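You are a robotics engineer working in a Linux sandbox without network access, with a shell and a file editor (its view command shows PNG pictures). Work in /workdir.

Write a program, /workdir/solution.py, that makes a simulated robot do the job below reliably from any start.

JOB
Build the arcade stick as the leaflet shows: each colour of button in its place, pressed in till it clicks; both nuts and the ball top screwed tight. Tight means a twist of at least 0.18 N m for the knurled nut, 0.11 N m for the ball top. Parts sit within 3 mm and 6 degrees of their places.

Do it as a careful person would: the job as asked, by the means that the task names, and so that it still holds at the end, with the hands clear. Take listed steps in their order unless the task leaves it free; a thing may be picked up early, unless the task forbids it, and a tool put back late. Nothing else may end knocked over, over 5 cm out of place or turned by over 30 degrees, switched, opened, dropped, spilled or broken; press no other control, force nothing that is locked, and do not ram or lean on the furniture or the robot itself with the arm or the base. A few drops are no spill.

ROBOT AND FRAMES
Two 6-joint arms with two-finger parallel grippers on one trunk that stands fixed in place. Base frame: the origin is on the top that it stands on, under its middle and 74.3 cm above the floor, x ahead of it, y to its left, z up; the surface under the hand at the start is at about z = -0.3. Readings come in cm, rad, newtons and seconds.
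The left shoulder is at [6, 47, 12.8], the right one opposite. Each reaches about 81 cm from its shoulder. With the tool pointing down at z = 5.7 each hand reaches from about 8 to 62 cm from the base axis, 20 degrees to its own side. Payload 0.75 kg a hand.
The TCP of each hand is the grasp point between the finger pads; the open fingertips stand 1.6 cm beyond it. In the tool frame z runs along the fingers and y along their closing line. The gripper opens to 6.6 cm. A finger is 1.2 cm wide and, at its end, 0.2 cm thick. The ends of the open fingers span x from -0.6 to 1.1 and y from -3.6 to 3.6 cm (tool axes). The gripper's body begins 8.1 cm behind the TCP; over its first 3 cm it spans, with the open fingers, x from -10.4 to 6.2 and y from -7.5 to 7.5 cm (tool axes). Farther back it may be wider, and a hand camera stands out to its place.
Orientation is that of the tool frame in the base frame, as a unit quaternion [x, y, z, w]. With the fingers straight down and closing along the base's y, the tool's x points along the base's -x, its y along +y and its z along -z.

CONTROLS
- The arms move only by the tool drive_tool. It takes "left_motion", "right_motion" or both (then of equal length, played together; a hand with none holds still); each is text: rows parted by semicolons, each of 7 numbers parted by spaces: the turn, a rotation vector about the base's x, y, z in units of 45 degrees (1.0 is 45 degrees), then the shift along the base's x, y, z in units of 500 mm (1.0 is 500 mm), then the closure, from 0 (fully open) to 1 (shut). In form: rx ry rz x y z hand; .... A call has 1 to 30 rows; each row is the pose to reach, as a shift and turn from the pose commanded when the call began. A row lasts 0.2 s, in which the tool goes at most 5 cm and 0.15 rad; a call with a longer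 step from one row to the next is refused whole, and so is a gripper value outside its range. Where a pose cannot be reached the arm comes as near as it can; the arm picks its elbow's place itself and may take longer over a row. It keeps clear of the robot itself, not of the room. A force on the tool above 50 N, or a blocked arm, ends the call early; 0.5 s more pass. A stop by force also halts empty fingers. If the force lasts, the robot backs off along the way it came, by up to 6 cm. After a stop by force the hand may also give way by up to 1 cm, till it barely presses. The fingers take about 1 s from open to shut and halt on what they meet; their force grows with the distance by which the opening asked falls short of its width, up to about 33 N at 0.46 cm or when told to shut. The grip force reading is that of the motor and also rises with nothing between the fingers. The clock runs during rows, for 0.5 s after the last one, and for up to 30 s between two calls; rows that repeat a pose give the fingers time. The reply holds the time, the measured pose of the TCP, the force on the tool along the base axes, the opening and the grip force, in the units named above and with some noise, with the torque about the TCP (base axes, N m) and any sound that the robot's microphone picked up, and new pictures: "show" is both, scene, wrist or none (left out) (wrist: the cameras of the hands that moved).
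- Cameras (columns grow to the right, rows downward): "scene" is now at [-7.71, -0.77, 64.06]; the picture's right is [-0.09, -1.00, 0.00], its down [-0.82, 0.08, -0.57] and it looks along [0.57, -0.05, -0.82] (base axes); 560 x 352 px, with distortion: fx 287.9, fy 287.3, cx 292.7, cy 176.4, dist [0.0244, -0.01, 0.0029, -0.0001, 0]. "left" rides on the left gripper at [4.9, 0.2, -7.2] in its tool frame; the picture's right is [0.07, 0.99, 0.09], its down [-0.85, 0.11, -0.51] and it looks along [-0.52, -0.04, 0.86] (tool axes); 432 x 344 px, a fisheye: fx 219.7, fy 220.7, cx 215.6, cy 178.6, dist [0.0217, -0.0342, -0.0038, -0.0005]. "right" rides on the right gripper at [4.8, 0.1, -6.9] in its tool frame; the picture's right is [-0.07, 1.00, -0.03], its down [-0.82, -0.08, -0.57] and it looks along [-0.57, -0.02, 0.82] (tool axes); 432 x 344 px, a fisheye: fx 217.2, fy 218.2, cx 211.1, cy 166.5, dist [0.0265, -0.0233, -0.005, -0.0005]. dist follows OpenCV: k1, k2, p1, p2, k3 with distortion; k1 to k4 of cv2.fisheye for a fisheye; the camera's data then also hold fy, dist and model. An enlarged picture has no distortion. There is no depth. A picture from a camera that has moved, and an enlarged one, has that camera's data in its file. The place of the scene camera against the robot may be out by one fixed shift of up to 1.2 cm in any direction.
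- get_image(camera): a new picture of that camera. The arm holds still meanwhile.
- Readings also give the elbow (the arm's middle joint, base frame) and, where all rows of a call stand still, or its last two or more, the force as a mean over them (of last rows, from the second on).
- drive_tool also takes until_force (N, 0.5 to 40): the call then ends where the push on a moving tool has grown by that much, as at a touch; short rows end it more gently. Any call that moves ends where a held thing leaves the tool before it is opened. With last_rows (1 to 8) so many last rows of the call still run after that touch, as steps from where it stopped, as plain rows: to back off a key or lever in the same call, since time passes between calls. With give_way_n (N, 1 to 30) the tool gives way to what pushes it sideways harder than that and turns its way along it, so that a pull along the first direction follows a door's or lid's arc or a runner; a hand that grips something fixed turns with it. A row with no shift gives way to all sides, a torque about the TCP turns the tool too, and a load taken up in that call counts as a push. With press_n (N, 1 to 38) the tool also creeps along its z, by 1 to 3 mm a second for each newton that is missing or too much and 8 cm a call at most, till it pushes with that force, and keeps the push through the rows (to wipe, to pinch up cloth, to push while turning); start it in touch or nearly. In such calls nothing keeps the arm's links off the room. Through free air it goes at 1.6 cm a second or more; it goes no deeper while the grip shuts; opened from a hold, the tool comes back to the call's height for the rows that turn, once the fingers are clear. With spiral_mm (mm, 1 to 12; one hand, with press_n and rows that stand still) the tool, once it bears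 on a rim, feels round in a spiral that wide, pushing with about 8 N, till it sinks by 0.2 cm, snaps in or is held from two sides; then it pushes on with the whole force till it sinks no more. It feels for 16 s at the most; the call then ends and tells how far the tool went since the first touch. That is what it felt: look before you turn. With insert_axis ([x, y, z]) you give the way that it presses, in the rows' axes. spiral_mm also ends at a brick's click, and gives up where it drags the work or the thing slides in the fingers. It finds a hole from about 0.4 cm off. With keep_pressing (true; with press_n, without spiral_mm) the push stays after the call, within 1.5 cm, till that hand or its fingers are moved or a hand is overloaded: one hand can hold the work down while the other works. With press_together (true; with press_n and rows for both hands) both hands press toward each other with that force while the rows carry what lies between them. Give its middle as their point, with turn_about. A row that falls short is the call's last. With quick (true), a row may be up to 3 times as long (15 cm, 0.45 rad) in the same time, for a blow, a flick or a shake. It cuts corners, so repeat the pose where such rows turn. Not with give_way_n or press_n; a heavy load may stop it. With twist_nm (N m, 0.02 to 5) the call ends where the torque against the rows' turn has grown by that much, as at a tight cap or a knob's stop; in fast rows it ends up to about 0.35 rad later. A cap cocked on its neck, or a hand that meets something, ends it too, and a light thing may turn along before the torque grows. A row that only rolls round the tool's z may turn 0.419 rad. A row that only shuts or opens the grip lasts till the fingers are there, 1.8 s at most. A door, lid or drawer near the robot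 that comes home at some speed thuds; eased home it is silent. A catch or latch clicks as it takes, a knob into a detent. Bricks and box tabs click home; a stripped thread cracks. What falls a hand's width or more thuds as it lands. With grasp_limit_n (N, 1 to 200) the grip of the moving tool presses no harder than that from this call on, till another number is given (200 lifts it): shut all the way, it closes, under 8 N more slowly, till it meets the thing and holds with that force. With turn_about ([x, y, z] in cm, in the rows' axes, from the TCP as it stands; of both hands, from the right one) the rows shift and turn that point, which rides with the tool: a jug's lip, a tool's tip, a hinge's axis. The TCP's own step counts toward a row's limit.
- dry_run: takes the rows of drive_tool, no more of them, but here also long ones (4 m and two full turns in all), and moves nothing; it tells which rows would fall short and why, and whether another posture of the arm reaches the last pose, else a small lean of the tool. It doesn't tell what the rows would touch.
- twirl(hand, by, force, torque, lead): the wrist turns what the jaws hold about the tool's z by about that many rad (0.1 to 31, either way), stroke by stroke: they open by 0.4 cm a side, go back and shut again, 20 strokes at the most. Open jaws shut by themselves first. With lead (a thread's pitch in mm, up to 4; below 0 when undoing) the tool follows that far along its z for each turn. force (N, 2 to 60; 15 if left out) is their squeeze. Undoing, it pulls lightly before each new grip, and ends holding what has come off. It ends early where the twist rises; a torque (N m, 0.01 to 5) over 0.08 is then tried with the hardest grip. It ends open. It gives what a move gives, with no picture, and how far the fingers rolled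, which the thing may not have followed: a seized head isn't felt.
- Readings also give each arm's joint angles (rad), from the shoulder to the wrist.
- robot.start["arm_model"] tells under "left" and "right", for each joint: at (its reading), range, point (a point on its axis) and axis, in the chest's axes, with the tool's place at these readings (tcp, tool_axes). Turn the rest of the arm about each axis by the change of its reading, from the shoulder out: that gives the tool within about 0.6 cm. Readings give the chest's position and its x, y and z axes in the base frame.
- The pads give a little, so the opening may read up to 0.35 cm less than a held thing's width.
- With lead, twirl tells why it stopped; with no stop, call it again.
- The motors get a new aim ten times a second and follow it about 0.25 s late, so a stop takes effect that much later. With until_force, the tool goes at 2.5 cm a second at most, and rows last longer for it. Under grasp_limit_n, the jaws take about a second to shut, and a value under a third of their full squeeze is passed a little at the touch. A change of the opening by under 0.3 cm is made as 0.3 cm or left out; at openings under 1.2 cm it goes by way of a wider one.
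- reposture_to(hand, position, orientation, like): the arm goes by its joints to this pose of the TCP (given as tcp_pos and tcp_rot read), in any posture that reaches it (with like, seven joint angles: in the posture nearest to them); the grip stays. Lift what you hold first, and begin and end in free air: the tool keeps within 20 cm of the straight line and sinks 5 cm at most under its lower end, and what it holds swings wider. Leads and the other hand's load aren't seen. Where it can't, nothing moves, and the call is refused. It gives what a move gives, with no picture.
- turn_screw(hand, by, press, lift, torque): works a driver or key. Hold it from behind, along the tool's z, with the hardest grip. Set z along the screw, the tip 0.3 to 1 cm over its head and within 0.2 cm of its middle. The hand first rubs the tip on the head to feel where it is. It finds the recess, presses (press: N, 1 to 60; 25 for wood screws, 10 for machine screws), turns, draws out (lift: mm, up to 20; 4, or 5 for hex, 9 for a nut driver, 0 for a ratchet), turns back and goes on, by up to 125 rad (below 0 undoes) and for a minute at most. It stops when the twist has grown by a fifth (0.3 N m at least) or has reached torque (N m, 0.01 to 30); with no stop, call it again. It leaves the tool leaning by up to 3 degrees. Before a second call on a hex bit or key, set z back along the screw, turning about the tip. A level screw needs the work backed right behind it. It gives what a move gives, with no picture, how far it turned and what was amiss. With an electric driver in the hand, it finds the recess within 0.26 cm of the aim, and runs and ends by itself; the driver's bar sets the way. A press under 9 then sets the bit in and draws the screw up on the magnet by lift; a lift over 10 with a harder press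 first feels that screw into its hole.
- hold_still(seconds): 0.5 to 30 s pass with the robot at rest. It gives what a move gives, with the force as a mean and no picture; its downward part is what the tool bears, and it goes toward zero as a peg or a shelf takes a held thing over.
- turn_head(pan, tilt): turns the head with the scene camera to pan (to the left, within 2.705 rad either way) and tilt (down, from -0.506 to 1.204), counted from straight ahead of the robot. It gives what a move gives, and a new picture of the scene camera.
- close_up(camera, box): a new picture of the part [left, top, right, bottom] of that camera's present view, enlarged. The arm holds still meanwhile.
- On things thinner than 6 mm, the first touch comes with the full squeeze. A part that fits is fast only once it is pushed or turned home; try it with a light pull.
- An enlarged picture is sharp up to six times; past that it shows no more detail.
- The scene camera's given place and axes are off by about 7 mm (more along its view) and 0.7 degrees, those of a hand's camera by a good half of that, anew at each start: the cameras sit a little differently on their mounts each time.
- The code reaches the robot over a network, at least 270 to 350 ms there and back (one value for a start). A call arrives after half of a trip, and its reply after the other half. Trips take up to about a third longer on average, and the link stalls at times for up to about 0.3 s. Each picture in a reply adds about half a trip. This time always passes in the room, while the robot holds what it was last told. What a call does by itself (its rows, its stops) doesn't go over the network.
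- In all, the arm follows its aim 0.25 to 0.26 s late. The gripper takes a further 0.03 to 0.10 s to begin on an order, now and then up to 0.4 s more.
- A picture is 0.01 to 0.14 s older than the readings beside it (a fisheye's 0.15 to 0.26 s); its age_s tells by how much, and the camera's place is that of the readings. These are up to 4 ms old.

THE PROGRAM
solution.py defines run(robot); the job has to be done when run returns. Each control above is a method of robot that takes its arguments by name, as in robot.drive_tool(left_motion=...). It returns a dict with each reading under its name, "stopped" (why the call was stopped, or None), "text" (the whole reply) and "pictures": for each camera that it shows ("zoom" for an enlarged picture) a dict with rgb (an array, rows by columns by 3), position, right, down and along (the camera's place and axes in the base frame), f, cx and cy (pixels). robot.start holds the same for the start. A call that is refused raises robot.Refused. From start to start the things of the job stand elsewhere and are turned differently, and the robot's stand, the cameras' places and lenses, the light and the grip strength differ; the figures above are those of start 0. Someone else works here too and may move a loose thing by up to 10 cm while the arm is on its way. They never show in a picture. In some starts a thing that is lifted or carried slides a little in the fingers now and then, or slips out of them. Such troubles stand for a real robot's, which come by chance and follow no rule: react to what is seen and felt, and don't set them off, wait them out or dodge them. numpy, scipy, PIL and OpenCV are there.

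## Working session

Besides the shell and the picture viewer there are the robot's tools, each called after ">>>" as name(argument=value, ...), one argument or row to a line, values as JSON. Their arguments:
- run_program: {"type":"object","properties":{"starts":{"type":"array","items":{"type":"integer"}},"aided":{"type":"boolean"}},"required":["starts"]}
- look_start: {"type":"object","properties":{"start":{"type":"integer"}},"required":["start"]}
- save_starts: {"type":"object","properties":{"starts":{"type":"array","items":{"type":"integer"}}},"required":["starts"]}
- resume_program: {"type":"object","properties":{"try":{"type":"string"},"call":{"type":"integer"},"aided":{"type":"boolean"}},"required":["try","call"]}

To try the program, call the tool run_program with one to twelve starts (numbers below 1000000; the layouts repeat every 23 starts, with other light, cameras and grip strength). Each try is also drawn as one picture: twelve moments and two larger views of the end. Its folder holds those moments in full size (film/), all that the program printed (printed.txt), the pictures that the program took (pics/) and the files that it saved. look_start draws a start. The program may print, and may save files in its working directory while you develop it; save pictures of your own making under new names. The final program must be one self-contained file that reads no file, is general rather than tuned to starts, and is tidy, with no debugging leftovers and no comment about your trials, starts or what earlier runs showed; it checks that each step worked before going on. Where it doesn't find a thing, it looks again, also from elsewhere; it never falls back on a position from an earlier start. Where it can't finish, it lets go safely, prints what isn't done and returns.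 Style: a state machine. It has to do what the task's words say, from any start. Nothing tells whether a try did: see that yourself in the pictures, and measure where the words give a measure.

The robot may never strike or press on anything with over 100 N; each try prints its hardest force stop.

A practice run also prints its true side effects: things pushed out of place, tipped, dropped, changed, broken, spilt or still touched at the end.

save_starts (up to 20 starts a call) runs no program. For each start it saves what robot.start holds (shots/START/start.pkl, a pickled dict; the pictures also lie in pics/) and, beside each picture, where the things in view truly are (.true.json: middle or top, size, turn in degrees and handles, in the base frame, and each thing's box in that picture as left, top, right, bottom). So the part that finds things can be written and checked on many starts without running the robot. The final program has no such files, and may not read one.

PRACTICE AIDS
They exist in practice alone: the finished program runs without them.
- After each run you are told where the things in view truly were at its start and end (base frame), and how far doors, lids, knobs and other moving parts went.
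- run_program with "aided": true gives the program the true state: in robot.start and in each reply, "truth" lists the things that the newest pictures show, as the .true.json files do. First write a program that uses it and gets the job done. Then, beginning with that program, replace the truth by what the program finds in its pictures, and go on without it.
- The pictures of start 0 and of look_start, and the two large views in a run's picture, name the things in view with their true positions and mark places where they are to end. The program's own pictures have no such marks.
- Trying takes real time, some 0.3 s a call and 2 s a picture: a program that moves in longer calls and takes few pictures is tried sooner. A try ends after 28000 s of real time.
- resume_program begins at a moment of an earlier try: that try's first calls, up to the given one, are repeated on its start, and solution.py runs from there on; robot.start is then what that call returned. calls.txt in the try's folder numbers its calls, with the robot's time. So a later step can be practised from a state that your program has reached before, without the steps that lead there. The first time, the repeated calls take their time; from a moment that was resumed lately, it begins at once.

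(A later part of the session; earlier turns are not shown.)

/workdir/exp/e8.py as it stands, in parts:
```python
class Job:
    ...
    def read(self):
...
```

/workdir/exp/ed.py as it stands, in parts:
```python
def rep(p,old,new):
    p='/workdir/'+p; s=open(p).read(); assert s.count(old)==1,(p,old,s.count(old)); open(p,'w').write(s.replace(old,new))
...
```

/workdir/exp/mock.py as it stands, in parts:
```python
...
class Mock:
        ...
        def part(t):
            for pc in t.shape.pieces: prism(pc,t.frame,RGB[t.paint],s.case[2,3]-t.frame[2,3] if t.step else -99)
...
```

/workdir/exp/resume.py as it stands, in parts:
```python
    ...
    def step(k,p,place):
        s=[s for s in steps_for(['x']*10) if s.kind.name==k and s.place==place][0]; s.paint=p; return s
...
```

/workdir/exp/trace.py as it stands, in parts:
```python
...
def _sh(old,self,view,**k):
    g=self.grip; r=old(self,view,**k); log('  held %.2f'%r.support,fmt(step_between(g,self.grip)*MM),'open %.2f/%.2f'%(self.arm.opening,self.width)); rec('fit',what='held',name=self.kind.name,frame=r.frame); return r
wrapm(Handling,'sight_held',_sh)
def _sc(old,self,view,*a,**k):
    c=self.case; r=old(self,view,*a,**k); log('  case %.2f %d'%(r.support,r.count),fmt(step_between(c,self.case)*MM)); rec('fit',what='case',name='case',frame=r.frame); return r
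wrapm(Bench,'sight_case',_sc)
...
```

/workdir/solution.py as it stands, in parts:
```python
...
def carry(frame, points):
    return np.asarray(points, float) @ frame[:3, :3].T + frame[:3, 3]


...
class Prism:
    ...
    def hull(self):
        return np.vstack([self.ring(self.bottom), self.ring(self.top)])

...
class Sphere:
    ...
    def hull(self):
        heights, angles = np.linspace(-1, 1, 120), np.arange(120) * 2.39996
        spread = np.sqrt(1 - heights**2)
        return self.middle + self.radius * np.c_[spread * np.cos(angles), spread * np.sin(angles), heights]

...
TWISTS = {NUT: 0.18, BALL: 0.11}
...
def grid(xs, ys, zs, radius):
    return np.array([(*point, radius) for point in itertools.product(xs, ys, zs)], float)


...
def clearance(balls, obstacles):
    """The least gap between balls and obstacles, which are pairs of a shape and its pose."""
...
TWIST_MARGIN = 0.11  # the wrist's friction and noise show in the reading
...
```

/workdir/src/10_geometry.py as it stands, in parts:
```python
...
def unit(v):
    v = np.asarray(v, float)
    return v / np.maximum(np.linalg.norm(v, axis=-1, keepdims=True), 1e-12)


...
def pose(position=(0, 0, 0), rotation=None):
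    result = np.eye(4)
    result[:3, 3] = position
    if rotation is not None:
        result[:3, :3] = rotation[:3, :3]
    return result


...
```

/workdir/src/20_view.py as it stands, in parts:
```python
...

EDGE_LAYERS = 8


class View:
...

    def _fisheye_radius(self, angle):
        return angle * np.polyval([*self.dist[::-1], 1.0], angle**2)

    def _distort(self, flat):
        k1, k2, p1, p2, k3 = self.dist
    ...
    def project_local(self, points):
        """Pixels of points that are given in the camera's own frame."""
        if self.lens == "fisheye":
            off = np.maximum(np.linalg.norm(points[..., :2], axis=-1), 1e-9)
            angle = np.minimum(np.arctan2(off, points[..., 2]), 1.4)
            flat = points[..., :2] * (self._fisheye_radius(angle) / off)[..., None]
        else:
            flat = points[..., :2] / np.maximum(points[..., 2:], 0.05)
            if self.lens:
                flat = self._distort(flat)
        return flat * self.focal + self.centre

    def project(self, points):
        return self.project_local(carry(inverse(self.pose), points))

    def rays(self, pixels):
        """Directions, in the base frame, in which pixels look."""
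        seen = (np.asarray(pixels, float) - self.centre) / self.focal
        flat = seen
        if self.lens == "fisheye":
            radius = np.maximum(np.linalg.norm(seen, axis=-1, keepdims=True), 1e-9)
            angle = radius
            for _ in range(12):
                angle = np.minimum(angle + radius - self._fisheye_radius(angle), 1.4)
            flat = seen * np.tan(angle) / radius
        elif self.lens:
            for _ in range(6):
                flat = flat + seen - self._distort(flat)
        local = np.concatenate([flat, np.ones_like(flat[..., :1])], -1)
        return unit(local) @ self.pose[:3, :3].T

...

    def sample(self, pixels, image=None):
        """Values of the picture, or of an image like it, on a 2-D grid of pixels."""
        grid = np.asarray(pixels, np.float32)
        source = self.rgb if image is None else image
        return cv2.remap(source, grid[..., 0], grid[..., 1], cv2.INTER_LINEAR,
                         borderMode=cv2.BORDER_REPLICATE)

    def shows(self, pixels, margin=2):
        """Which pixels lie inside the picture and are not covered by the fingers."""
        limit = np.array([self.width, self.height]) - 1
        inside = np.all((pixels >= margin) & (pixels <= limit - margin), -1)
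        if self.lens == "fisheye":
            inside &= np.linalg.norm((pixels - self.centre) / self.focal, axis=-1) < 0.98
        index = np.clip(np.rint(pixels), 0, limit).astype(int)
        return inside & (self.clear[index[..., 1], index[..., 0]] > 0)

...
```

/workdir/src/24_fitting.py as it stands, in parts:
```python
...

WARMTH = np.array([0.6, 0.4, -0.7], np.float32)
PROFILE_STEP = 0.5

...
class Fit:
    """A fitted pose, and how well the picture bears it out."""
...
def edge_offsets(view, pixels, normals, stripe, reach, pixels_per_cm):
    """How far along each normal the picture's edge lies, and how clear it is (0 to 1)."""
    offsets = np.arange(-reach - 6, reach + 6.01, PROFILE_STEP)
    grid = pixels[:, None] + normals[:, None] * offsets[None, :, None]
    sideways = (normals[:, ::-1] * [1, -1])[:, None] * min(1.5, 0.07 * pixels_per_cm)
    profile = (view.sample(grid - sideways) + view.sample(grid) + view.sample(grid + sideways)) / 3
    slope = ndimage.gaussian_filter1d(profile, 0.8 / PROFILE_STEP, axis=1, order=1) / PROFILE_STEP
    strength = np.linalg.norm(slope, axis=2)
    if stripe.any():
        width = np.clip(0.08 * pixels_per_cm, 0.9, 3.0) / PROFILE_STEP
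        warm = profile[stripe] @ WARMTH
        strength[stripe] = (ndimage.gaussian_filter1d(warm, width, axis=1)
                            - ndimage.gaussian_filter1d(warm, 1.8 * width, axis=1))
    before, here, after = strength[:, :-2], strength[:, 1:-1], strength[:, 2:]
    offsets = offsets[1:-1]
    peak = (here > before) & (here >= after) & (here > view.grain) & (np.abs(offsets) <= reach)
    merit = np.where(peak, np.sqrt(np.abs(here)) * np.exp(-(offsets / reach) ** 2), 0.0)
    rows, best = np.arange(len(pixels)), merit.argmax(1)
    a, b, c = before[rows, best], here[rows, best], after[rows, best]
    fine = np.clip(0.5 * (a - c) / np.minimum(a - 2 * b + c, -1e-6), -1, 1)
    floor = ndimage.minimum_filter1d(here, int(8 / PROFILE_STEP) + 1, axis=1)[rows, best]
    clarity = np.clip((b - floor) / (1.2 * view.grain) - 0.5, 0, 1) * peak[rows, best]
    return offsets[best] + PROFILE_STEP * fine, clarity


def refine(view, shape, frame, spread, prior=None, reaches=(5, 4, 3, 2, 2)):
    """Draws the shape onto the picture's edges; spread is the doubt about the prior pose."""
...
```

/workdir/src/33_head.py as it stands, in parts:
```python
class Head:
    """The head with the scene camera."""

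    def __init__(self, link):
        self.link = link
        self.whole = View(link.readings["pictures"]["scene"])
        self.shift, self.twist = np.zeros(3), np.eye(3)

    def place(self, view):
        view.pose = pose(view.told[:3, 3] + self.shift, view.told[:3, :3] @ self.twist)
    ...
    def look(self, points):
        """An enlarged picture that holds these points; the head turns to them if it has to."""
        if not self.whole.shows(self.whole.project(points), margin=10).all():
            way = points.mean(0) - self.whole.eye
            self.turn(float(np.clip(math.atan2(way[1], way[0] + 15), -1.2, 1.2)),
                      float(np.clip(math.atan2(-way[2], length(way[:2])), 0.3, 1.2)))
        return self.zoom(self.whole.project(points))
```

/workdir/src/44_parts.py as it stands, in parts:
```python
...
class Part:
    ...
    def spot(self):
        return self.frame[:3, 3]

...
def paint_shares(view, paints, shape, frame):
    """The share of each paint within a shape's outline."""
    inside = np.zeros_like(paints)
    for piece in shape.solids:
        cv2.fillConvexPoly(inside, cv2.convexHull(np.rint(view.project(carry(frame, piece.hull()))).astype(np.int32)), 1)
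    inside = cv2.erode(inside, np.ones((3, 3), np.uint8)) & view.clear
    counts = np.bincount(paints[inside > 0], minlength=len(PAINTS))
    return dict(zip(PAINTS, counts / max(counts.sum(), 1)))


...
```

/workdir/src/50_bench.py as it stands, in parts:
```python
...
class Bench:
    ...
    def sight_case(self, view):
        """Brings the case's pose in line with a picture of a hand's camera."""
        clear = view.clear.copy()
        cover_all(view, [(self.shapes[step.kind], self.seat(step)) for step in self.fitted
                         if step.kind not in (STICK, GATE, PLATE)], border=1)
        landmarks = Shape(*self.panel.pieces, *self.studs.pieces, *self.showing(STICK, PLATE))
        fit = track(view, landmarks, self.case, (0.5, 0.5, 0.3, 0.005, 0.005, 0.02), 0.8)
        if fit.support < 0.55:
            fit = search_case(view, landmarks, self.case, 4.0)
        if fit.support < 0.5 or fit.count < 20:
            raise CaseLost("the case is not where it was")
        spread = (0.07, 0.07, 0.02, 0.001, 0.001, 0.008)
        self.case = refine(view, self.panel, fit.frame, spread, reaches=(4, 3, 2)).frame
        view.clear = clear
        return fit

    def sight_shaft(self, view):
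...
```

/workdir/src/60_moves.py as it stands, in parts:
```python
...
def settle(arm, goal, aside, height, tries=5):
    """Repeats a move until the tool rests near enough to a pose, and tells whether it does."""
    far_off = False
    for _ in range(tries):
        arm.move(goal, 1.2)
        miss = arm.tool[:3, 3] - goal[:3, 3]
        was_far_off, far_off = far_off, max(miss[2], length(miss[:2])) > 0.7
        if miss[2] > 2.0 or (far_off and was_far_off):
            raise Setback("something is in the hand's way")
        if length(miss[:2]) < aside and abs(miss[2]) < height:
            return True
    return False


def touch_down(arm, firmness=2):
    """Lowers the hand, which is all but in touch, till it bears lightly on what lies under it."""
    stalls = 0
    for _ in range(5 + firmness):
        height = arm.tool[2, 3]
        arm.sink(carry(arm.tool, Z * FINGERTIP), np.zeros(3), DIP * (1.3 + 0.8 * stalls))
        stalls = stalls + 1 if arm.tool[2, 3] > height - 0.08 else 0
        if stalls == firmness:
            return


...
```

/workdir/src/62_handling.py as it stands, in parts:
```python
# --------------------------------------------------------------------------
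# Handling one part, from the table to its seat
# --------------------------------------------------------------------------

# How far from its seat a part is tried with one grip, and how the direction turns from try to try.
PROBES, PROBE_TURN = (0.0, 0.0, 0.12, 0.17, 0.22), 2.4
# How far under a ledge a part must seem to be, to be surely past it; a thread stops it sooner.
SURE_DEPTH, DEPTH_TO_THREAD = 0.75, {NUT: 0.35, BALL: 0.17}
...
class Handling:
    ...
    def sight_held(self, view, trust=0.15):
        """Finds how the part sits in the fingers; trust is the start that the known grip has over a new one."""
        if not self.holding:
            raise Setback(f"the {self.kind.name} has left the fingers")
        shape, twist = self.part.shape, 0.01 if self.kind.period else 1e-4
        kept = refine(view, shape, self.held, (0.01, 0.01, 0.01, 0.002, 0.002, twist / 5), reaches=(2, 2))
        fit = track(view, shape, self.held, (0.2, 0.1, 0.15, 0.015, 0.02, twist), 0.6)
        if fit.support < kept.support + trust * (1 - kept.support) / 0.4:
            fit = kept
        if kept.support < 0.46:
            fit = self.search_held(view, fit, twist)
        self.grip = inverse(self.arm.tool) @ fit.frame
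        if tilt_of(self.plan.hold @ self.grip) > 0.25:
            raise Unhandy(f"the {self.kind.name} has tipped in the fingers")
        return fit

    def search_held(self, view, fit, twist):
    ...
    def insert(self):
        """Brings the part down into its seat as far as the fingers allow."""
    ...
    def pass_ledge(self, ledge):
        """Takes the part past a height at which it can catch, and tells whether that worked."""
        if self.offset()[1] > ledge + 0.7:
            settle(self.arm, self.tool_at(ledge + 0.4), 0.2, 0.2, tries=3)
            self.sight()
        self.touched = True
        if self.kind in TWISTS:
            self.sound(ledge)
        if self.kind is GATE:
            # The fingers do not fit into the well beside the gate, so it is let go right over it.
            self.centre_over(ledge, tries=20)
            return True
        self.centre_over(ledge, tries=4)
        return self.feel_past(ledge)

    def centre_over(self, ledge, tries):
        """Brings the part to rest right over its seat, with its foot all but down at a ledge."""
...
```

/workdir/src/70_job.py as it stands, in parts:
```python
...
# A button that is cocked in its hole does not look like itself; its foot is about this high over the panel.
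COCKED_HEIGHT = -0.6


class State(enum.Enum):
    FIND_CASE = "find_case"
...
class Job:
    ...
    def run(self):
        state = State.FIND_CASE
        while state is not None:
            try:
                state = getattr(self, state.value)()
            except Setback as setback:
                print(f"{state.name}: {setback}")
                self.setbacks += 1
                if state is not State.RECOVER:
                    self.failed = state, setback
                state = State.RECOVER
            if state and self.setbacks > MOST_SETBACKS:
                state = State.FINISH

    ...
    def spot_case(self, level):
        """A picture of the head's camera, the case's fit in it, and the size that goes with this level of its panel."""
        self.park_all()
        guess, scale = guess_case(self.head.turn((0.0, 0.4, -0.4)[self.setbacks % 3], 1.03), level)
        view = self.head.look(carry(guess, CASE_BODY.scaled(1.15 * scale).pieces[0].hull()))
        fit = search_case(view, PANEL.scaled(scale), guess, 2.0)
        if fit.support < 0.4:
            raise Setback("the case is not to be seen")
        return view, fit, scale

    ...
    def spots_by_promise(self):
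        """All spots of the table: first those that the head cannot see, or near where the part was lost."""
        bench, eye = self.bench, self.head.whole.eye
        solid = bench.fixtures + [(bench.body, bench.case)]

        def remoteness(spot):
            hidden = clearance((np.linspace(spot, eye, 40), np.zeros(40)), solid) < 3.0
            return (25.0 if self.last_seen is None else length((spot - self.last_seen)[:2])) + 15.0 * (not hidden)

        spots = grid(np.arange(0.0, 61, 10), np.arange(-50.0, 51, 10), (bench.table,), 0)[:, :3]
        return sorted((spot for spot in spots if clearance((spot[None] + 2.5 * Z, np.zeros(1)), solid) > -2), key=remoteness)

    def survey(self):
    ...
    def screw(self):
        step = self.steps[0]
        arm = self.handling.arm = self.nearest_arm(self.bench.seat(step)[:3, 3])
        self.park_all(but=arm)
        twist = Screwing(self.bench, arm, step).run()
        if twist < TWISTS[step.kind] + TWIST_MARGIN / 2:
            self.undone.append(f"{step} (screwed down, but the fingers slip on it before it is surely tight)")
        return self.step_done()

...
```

```bash
cd /workdir/exp; cat ../build.sh; grep -n "settle(" ../src/*.py | grep -v "^.*:        *settle(" ; grep -n "sight_case(\|sight_held(\|\.rays(\|on_level(" ../src/*.py; cat > _e.py <<'EOF'
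from ed import *
P='src/20_view.py'
rep(P,'''    def _fisheye_radius(self, angle):
        return angle * np.polyval([*self.dist[::-1], 1.0], angle**2)

''','')
rep(P,'''            flat = points[..., :2] * (self._fisheye_radius(angle) / off)[..., None]
''','''            radius = angle * np.polyval([*self.dist[::-1], 1.0], angle**2)
            flat = points[..., :2] * (radius / off)[..., None]
''')
rep(P,'''        """Directions, in the base frame, in which pixels look."""''','''        """Directions, in the base frame, in which the pixels of a scene picture or of an enlarged one look."""''')
rep(P,'''        if self.lens == "fisheye":
            radius = np.maximum(np.linalg.norm(seen, axis=-1, keepdims=True), 1e-9)
            angle = radius
            for _ in range(12):
                angle = np.minimum(angle + radius - self._fisheye_radius(angle), 1.4)
            flat = seen * np.tan(angle) / radius
        elif self.lens:
''','''        if self.lens:
''')
rep(P,'''        if self.lens == "fisheye":
            inside &= np.linalg.norm((pixels - self.centre) / self.focal, axis=-1) < 0.98
''','')
rep(P,'''        grid = np.asarray(pixels, np.float32)
        source = self.rgb if image is None else image
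        return cv2.remap(source, grid[..., 0], grid[..., 1], cv2.INTER_LINEAR,
                         borderMode=cv2.BORDER_REPLICATE)
''','''        pixels = np.asarray(pixels, np.float32)
        return cv2.remap(self.rgb, pixels[..., 0], pixels[..., 1], cv2.INTER_LINEAR, borderMode=cv2.BORDER_REPLICATE)
''')
rep(P,'''    def sample(self, pixels, image=None):
        """Values of the picture, or of an image like it, on a 2-D grid of pixels."""''','''    def sample(self, pixels):
        """The picture's colours on a 2-D grid of pixels."""''')
rep(P,'''are not covered by the fingers."""''','''are not marked as covered."""''')
rep(P,'''EDGE_LAYERS = 8
''','''EDGE_LAYERS = 8
WARMTH = np.array([0.6, 0.4, -0.7], np.float32)  # sets the panel's orange print apart from its blue
''')
P='src/24_fitting.py'
rep(P,'''WARMTH = np.array([0.6, 0.4, -0.7], np.float32)
''','')
rep(P,'''    grid = pixels[:, None] + normals''','''    lines = pixels[:, None] + normals''')
rep(P,'''(view.sample(grid - sideways) + view.sample(grid) + view.sample(grid + sideways))''','''(view.sample(lines - sideways) + view.sample(lines) + view.sample(lines + sideways))''')
rep('src/33_head.py','''class Head:
    """The head with the scene camera."""''','''# --------------------------------------------------------------------------
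# The head with the scene camera
# --------------------------------------------------------------------------


class Head:
    """Takes scene pictures, and gives them their true poses."""''')
P='src/60_moves.py'
rep(P,'''near enough to a pose, and tells whether it does."""''','''near enough to a pose, or the tries are used up."""''')
rep(P,'''            return True
    return False


def touch_down''','''            return


def touch_down''')
rep('src/50_bench.py','''        view.clear = clear
        return fit
''','''        view.clear = clear
''')
rep('src/62_handling.py','''has tipped in the fingers")
        return fit
''','''has tipped in the fingers")
''')
rep('src/44_parts.py','''        cv2.fillConvexPoly(inside, cv2.convexHull(np.rint(view.project(carry(frame, piece.hull()))).astype(np.int32)), 1)
''','''        pixels = np.rint(view.project(carry(frame, piece.hull()))).astype(np.int32)
        cv2.fillConvexPoly(inside, cv2.convexHull(pixels), 1)
''')
P='src/70_job.py'
rep(P,'''            except Setback as setback:
                print(f"{state.name}''','''            except FAILURES as setback:
                print(f"{state.name}''')
rep(P,'''        except Setback as setback:
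            print(f"The hands stay''','''        except FAILURES as setback:
            print(f"The hands stay''')
rep(P,'''COCKED_HEIGHT = -0.6
''','''COCKED_HEIGHT = -0.6
# A picture on which a fit breaks down counts as a setback, too.
FAILURES = (Setback, ValueError, cv2.error)
''')
rep(P,'''        return sorted((spot for spot in spots if clearance((spot[None] + 2.5 * Z, np.zeros(1)), solid) > -2), key=remoteness)
''','''        spots = [spot for spot in spots if clearance((spot[None] + 2.5 * Z, np.zeros(1)), solid) > -2]
        return sorted(spots, key=remoteness)
''')
rep(P,'''        """A picture of the head's camera, the case's fit in it, and the size that goes with this level of its panel."""''','''        """A scene picture, the case's fit in it, and the size that goes with this level of its panel."""''')
rep(P,'''        if twist < TWISTS[step.kind] + TWIST_MARGIN / 2:
''','''        print(f"The {step} is screwed down with {twist:.2f} N m.")
        if twist < TWISTS[step.kind] + TWIST_MARGIN / 2:
''')
P='exp/trace.py'
rep(P,"g=self.grip; r=old(self,view,**k); log","g=self.grip; old(self,view,**k); r=refine(view,self.part.shape,self.held,(.003,)*3+(1e-4,)*3,reaches=(2,)); log")
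rep(P,"c=self.case; r=old(self,view,*a,**k); log","c=self.case; old(self,view,*a,**k); r=Fit(self.case); log")
EOF
python3 _e.py; grep -n "\.sample(" ../src/*.py | cut -c1-150; cd ..; ./build.sh; awk 'length>120{print FILENAME": "FNR": "length}' solution.py; python3 -m pyflakes solution.py; python3 -m pycodestyle --max-line-length=120 solution.py | head; python3 - <<'EOF'
import ast,re,collections
s=open('/workdir/solution.py').read(); t=ast.parse(s)
names=set()
for n in ast.walk(t):
    if isinstance(n,(ast.FunctionDef,ast.ClassDef)): names.add(n.name)
    if isinstance(n,ast.Name) and isinstance(n.ctx,ast.Store): names.add(n.id)
    if isinstance(n,ast.Attribute) and isinstance(n.ctx,ast.Store): names.add(n.attr)
    if isinstance(n,ast.arg): names.add(n.arg)
loads=collections.Counter()
for n in ast.walk(t):
    if isinstance(n,ast.Name) and isinstance(n.ctx,ast.Load): loads[n.id]+=1
    if isinstance(n,ast.Attribute) and isinstance(n.ctx,ast.Load): loads[n.attr]+=1
print([n for n in names if not loads[n] and '"%s"'%n not in s])
for f in ast.walk(t):
    if isinstance(f,ast.FunctionDef):
        st={n.id for n in ast.walk(f) if isinstance(n,ast.Name) and isinstance(n.ctx,ast.Store)}|{a.arg for a in f.args.args}
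        ld={n.id for n in ast.walk(f) if isinstance(n,ast.Name) and isinstance(n.ctx,ast.Load)}
        u=[x for x in st-ld if x not in('_','self') and not x.startswith('_')]
        if u: print(f.name,u)
EOF
```

```text
#!/bin/bash
# usage: build.sh [extra files appended]
cd /workdir; python3 - "$@" <<'PY'
import glob,sys
parts=[open(f).read().strip('\n') for f in sorted(glob.glob('src/*.py'))+sys.argv[1:]]
open('solution.py','w').write('\n\n\n'.join(parts)+'\n')
compile(open('solution.py').read(),'solution.py','exec')
PY
../src/60_moves.py:30:def settle(arm, goal, aside, height, tries=5):
../src/20_view.py:69:    def on_level(self, pixels, height):
../src/20_view.py:71:        rays = self.rays(pixels)
../src/40_calibration.py:37:    def sight_case(self, arm, view):
../src/43_leaflet.py:64:    right, left = view.on_level(corners[2:], table + 1.0)
../src/50_bench.py:97:    def sight_case(self, view):
../src/62_handling.py:81:        self.sight_held(arm.look(carry(self.held, Z), 0.6), trust=0)
../src/62_handling.py:96:    def sight_held(self, view, trust=0.15):
../src/62_handling.py:133:        self.sight_held(view)
../src/62_handling.py:135:        self.bench.sight_case(view)
../src/62_handling.py:298:        self.bench.sight_case(view)
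../src/64_screwing.py:50:        self.bench.sight_case(self.arm.look(known[:3, 3], 0.72))
../src/70_job.py:121:                    sightings += calibration.sight_case(arm, arm.look(target, 0.6))
../src/70_job.py:352:        bench.case = upright(view.on_level(view.project(fit.frame[:3, 3]), bench.case[2, 3]), yaw_of(fit.frame))
../src/24_fitting.py:33:    profile = (view.sample(lines - sideways) + view.sample(lines) + view.sample(lines + sideways)) / 3
../src/40_calibration.py:22:    sides = view.sample(pixels[:, None] + normals[:, None] * [[2.5], [-2.5]]).mean(2) + 5
../src/42_case.py:23:    blue = blueness(view.sample(pixels))
../src/43_leaflet.py:47:            paints, misfit = name_inks(np.median(view.sample(pixels), axis=1) / white)
['__init__', '__str__', '_', '_size']
hides ['eye']
edges ['eye']
python3.13: No module named pyflakes
python3.13: No module named pycodestyle
```

```bash
cd /workdir; ./build.sh exp/dev.py exp/trace.py; (OMP_NUM_THREADS=1 timeout 560 python3 exp/mock.py 12 2>&1 | tail -8 | cut -c1-200) & (OMP_NUM_THREADS=1 timeout 560 python3 exp/mock.py 19 2>&1 | tail -8| cut -c1-200); wait; grep -c . /tmp/mock/12/log.txt /tmp/mock/19/log.txt; grep -h "CRASH\|SETBACK" /tmp/mock/12/log.txt /tmp/mock/19/log.txt | head
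```

```text
CALIBRATE: not enough values to unpack (expected 5, got 4)
CALIBRATE: not enough values to unpack (expected 5, got 4)
CALIBRATE: not enough values to unpack (expected 5, got 4)
CALIBRATE: not enough values to unpack (expected 5, got 4)
CALIBRATE: not enough values to unpack (expected 5, got 4)
CALIBRATE: not enough values to unpack (expected 5, got 4)
Not done: orange small button, blue small button, green large button, yellow large button, red large button, white large button, red large button, white large button, yellow large button, green large 
MOCK 12 calls 86 time 130 seated 0 clicked 0
CALIBRATE: not enough values to unpack (expected 5, got 4)
CALIBRATE: not enough values to unpack (expected 5, got 4)
CALIBRATE: not enough values to unpack (expected 5, got 4)
CALIBRATE: not enough values to unpack (expected 5, got 4)
CALIBRATE: not enough values to unpack (expected 5, got 4)
CALIBRATE: not enough values to unpack (expected 5, got 4)
Not done: orange small button, blue small button, green large button, yellow large button, red large button, white large button, red large button, white large button, yellow large button, green large 
MOCK 19 calls 86 time 133 seated 0 clicked 0
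/tmp/mock/12/log.txt:1
/tmp/mock/19/log.txt:1
```

```bash
cd /workdir; grep -n "rays(\|exec(\|import\|\.sample(" exp/mock.py | cut -c1-220
```

```text
2:import sys,os,json,pickle,math,numpy as np,cv2
4:exec(compile(open('/workdir/solution.py').read(),'/workdir/solution.py','exec'),globals())
12:        import glob; T=json.load(open(glob.glob('/workdir/shots/%d/pics/*scene.true.json'%N)[0]))['things']
120:        a,e1,e2=L.rays(np.array([[(l+r)/2,(t+b)/2],[l,(t+b)/2],[r,(t+b)/2]])); W,H=(560,350) if camera=='scene' else (432,432)
```

```bash
cd /workdir; python3 - <<'EOF'
s=open('exp/mock.py').read().split('\n')
s.insert(4,'''def lens_rays(L,px):
    if L.lens!='fisheye': return L.rays(px)
    seen=(px-L.centre)/L.focal; rad=np.maximum(np.linalg.norm(seen,axis=-1,keepdims=True),1e-9); an=rad
    for _ in range(12): an=np.minimum(an+rad-an*np.polyval([*L.dist[::-1],1.0],an**2),1.4)
    fl=seen*np.tan(an)/rad; return unit(np.c_[fl,np.ones(len(fl))])@L.pose[:3,:3].T''')
open('exp/mock.py','w').write('\n'.join(s).replace("a,e1,e2=L.rays(","a,e1,e2=lens_rays(L,"))
EOF
(OMP_NUM_THREADS=1 timeout 560 python3 exp/mock.py 12 2>&1 | tail -8 | cut -c1-200) & (OMP_NUM_THREADS=1 timeout 560 python3 exp/mock.py 19 2>&1 | tail -8| cut -c1-200); wait; grep -h "CRASH\|SETBACK" /tmp/mock/12/log.txt /tmp/mock/19/log.txt | head
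```

```text
The knurled nut is screwed down with 0.44 N m.
The knurled nut is screwed down with 0.44 N m.
The ball top is screwed down with 0.34 N m.
The arcade stick is built.
MOCK 12 calls 842 time 1802 seated 18 clicked 10
The knurled nut is screwed down with 0.44 N m.
The knurled nut is screwed down with 0.44 N m.
The ball top is screwed down with 0.34 N m.
The arcade stick is built.
MOCK 19 calls 871 time 1886 seated 18 clicked 10
```

```bash
cd /workdir; ./build.sh; cp solution.py /workdir/exp/solution_039.py; grep -c "truth\|open(\|pickle" solution.py; wc solution.py
```

```text
0
  2592  14151 122040 solution.py
```

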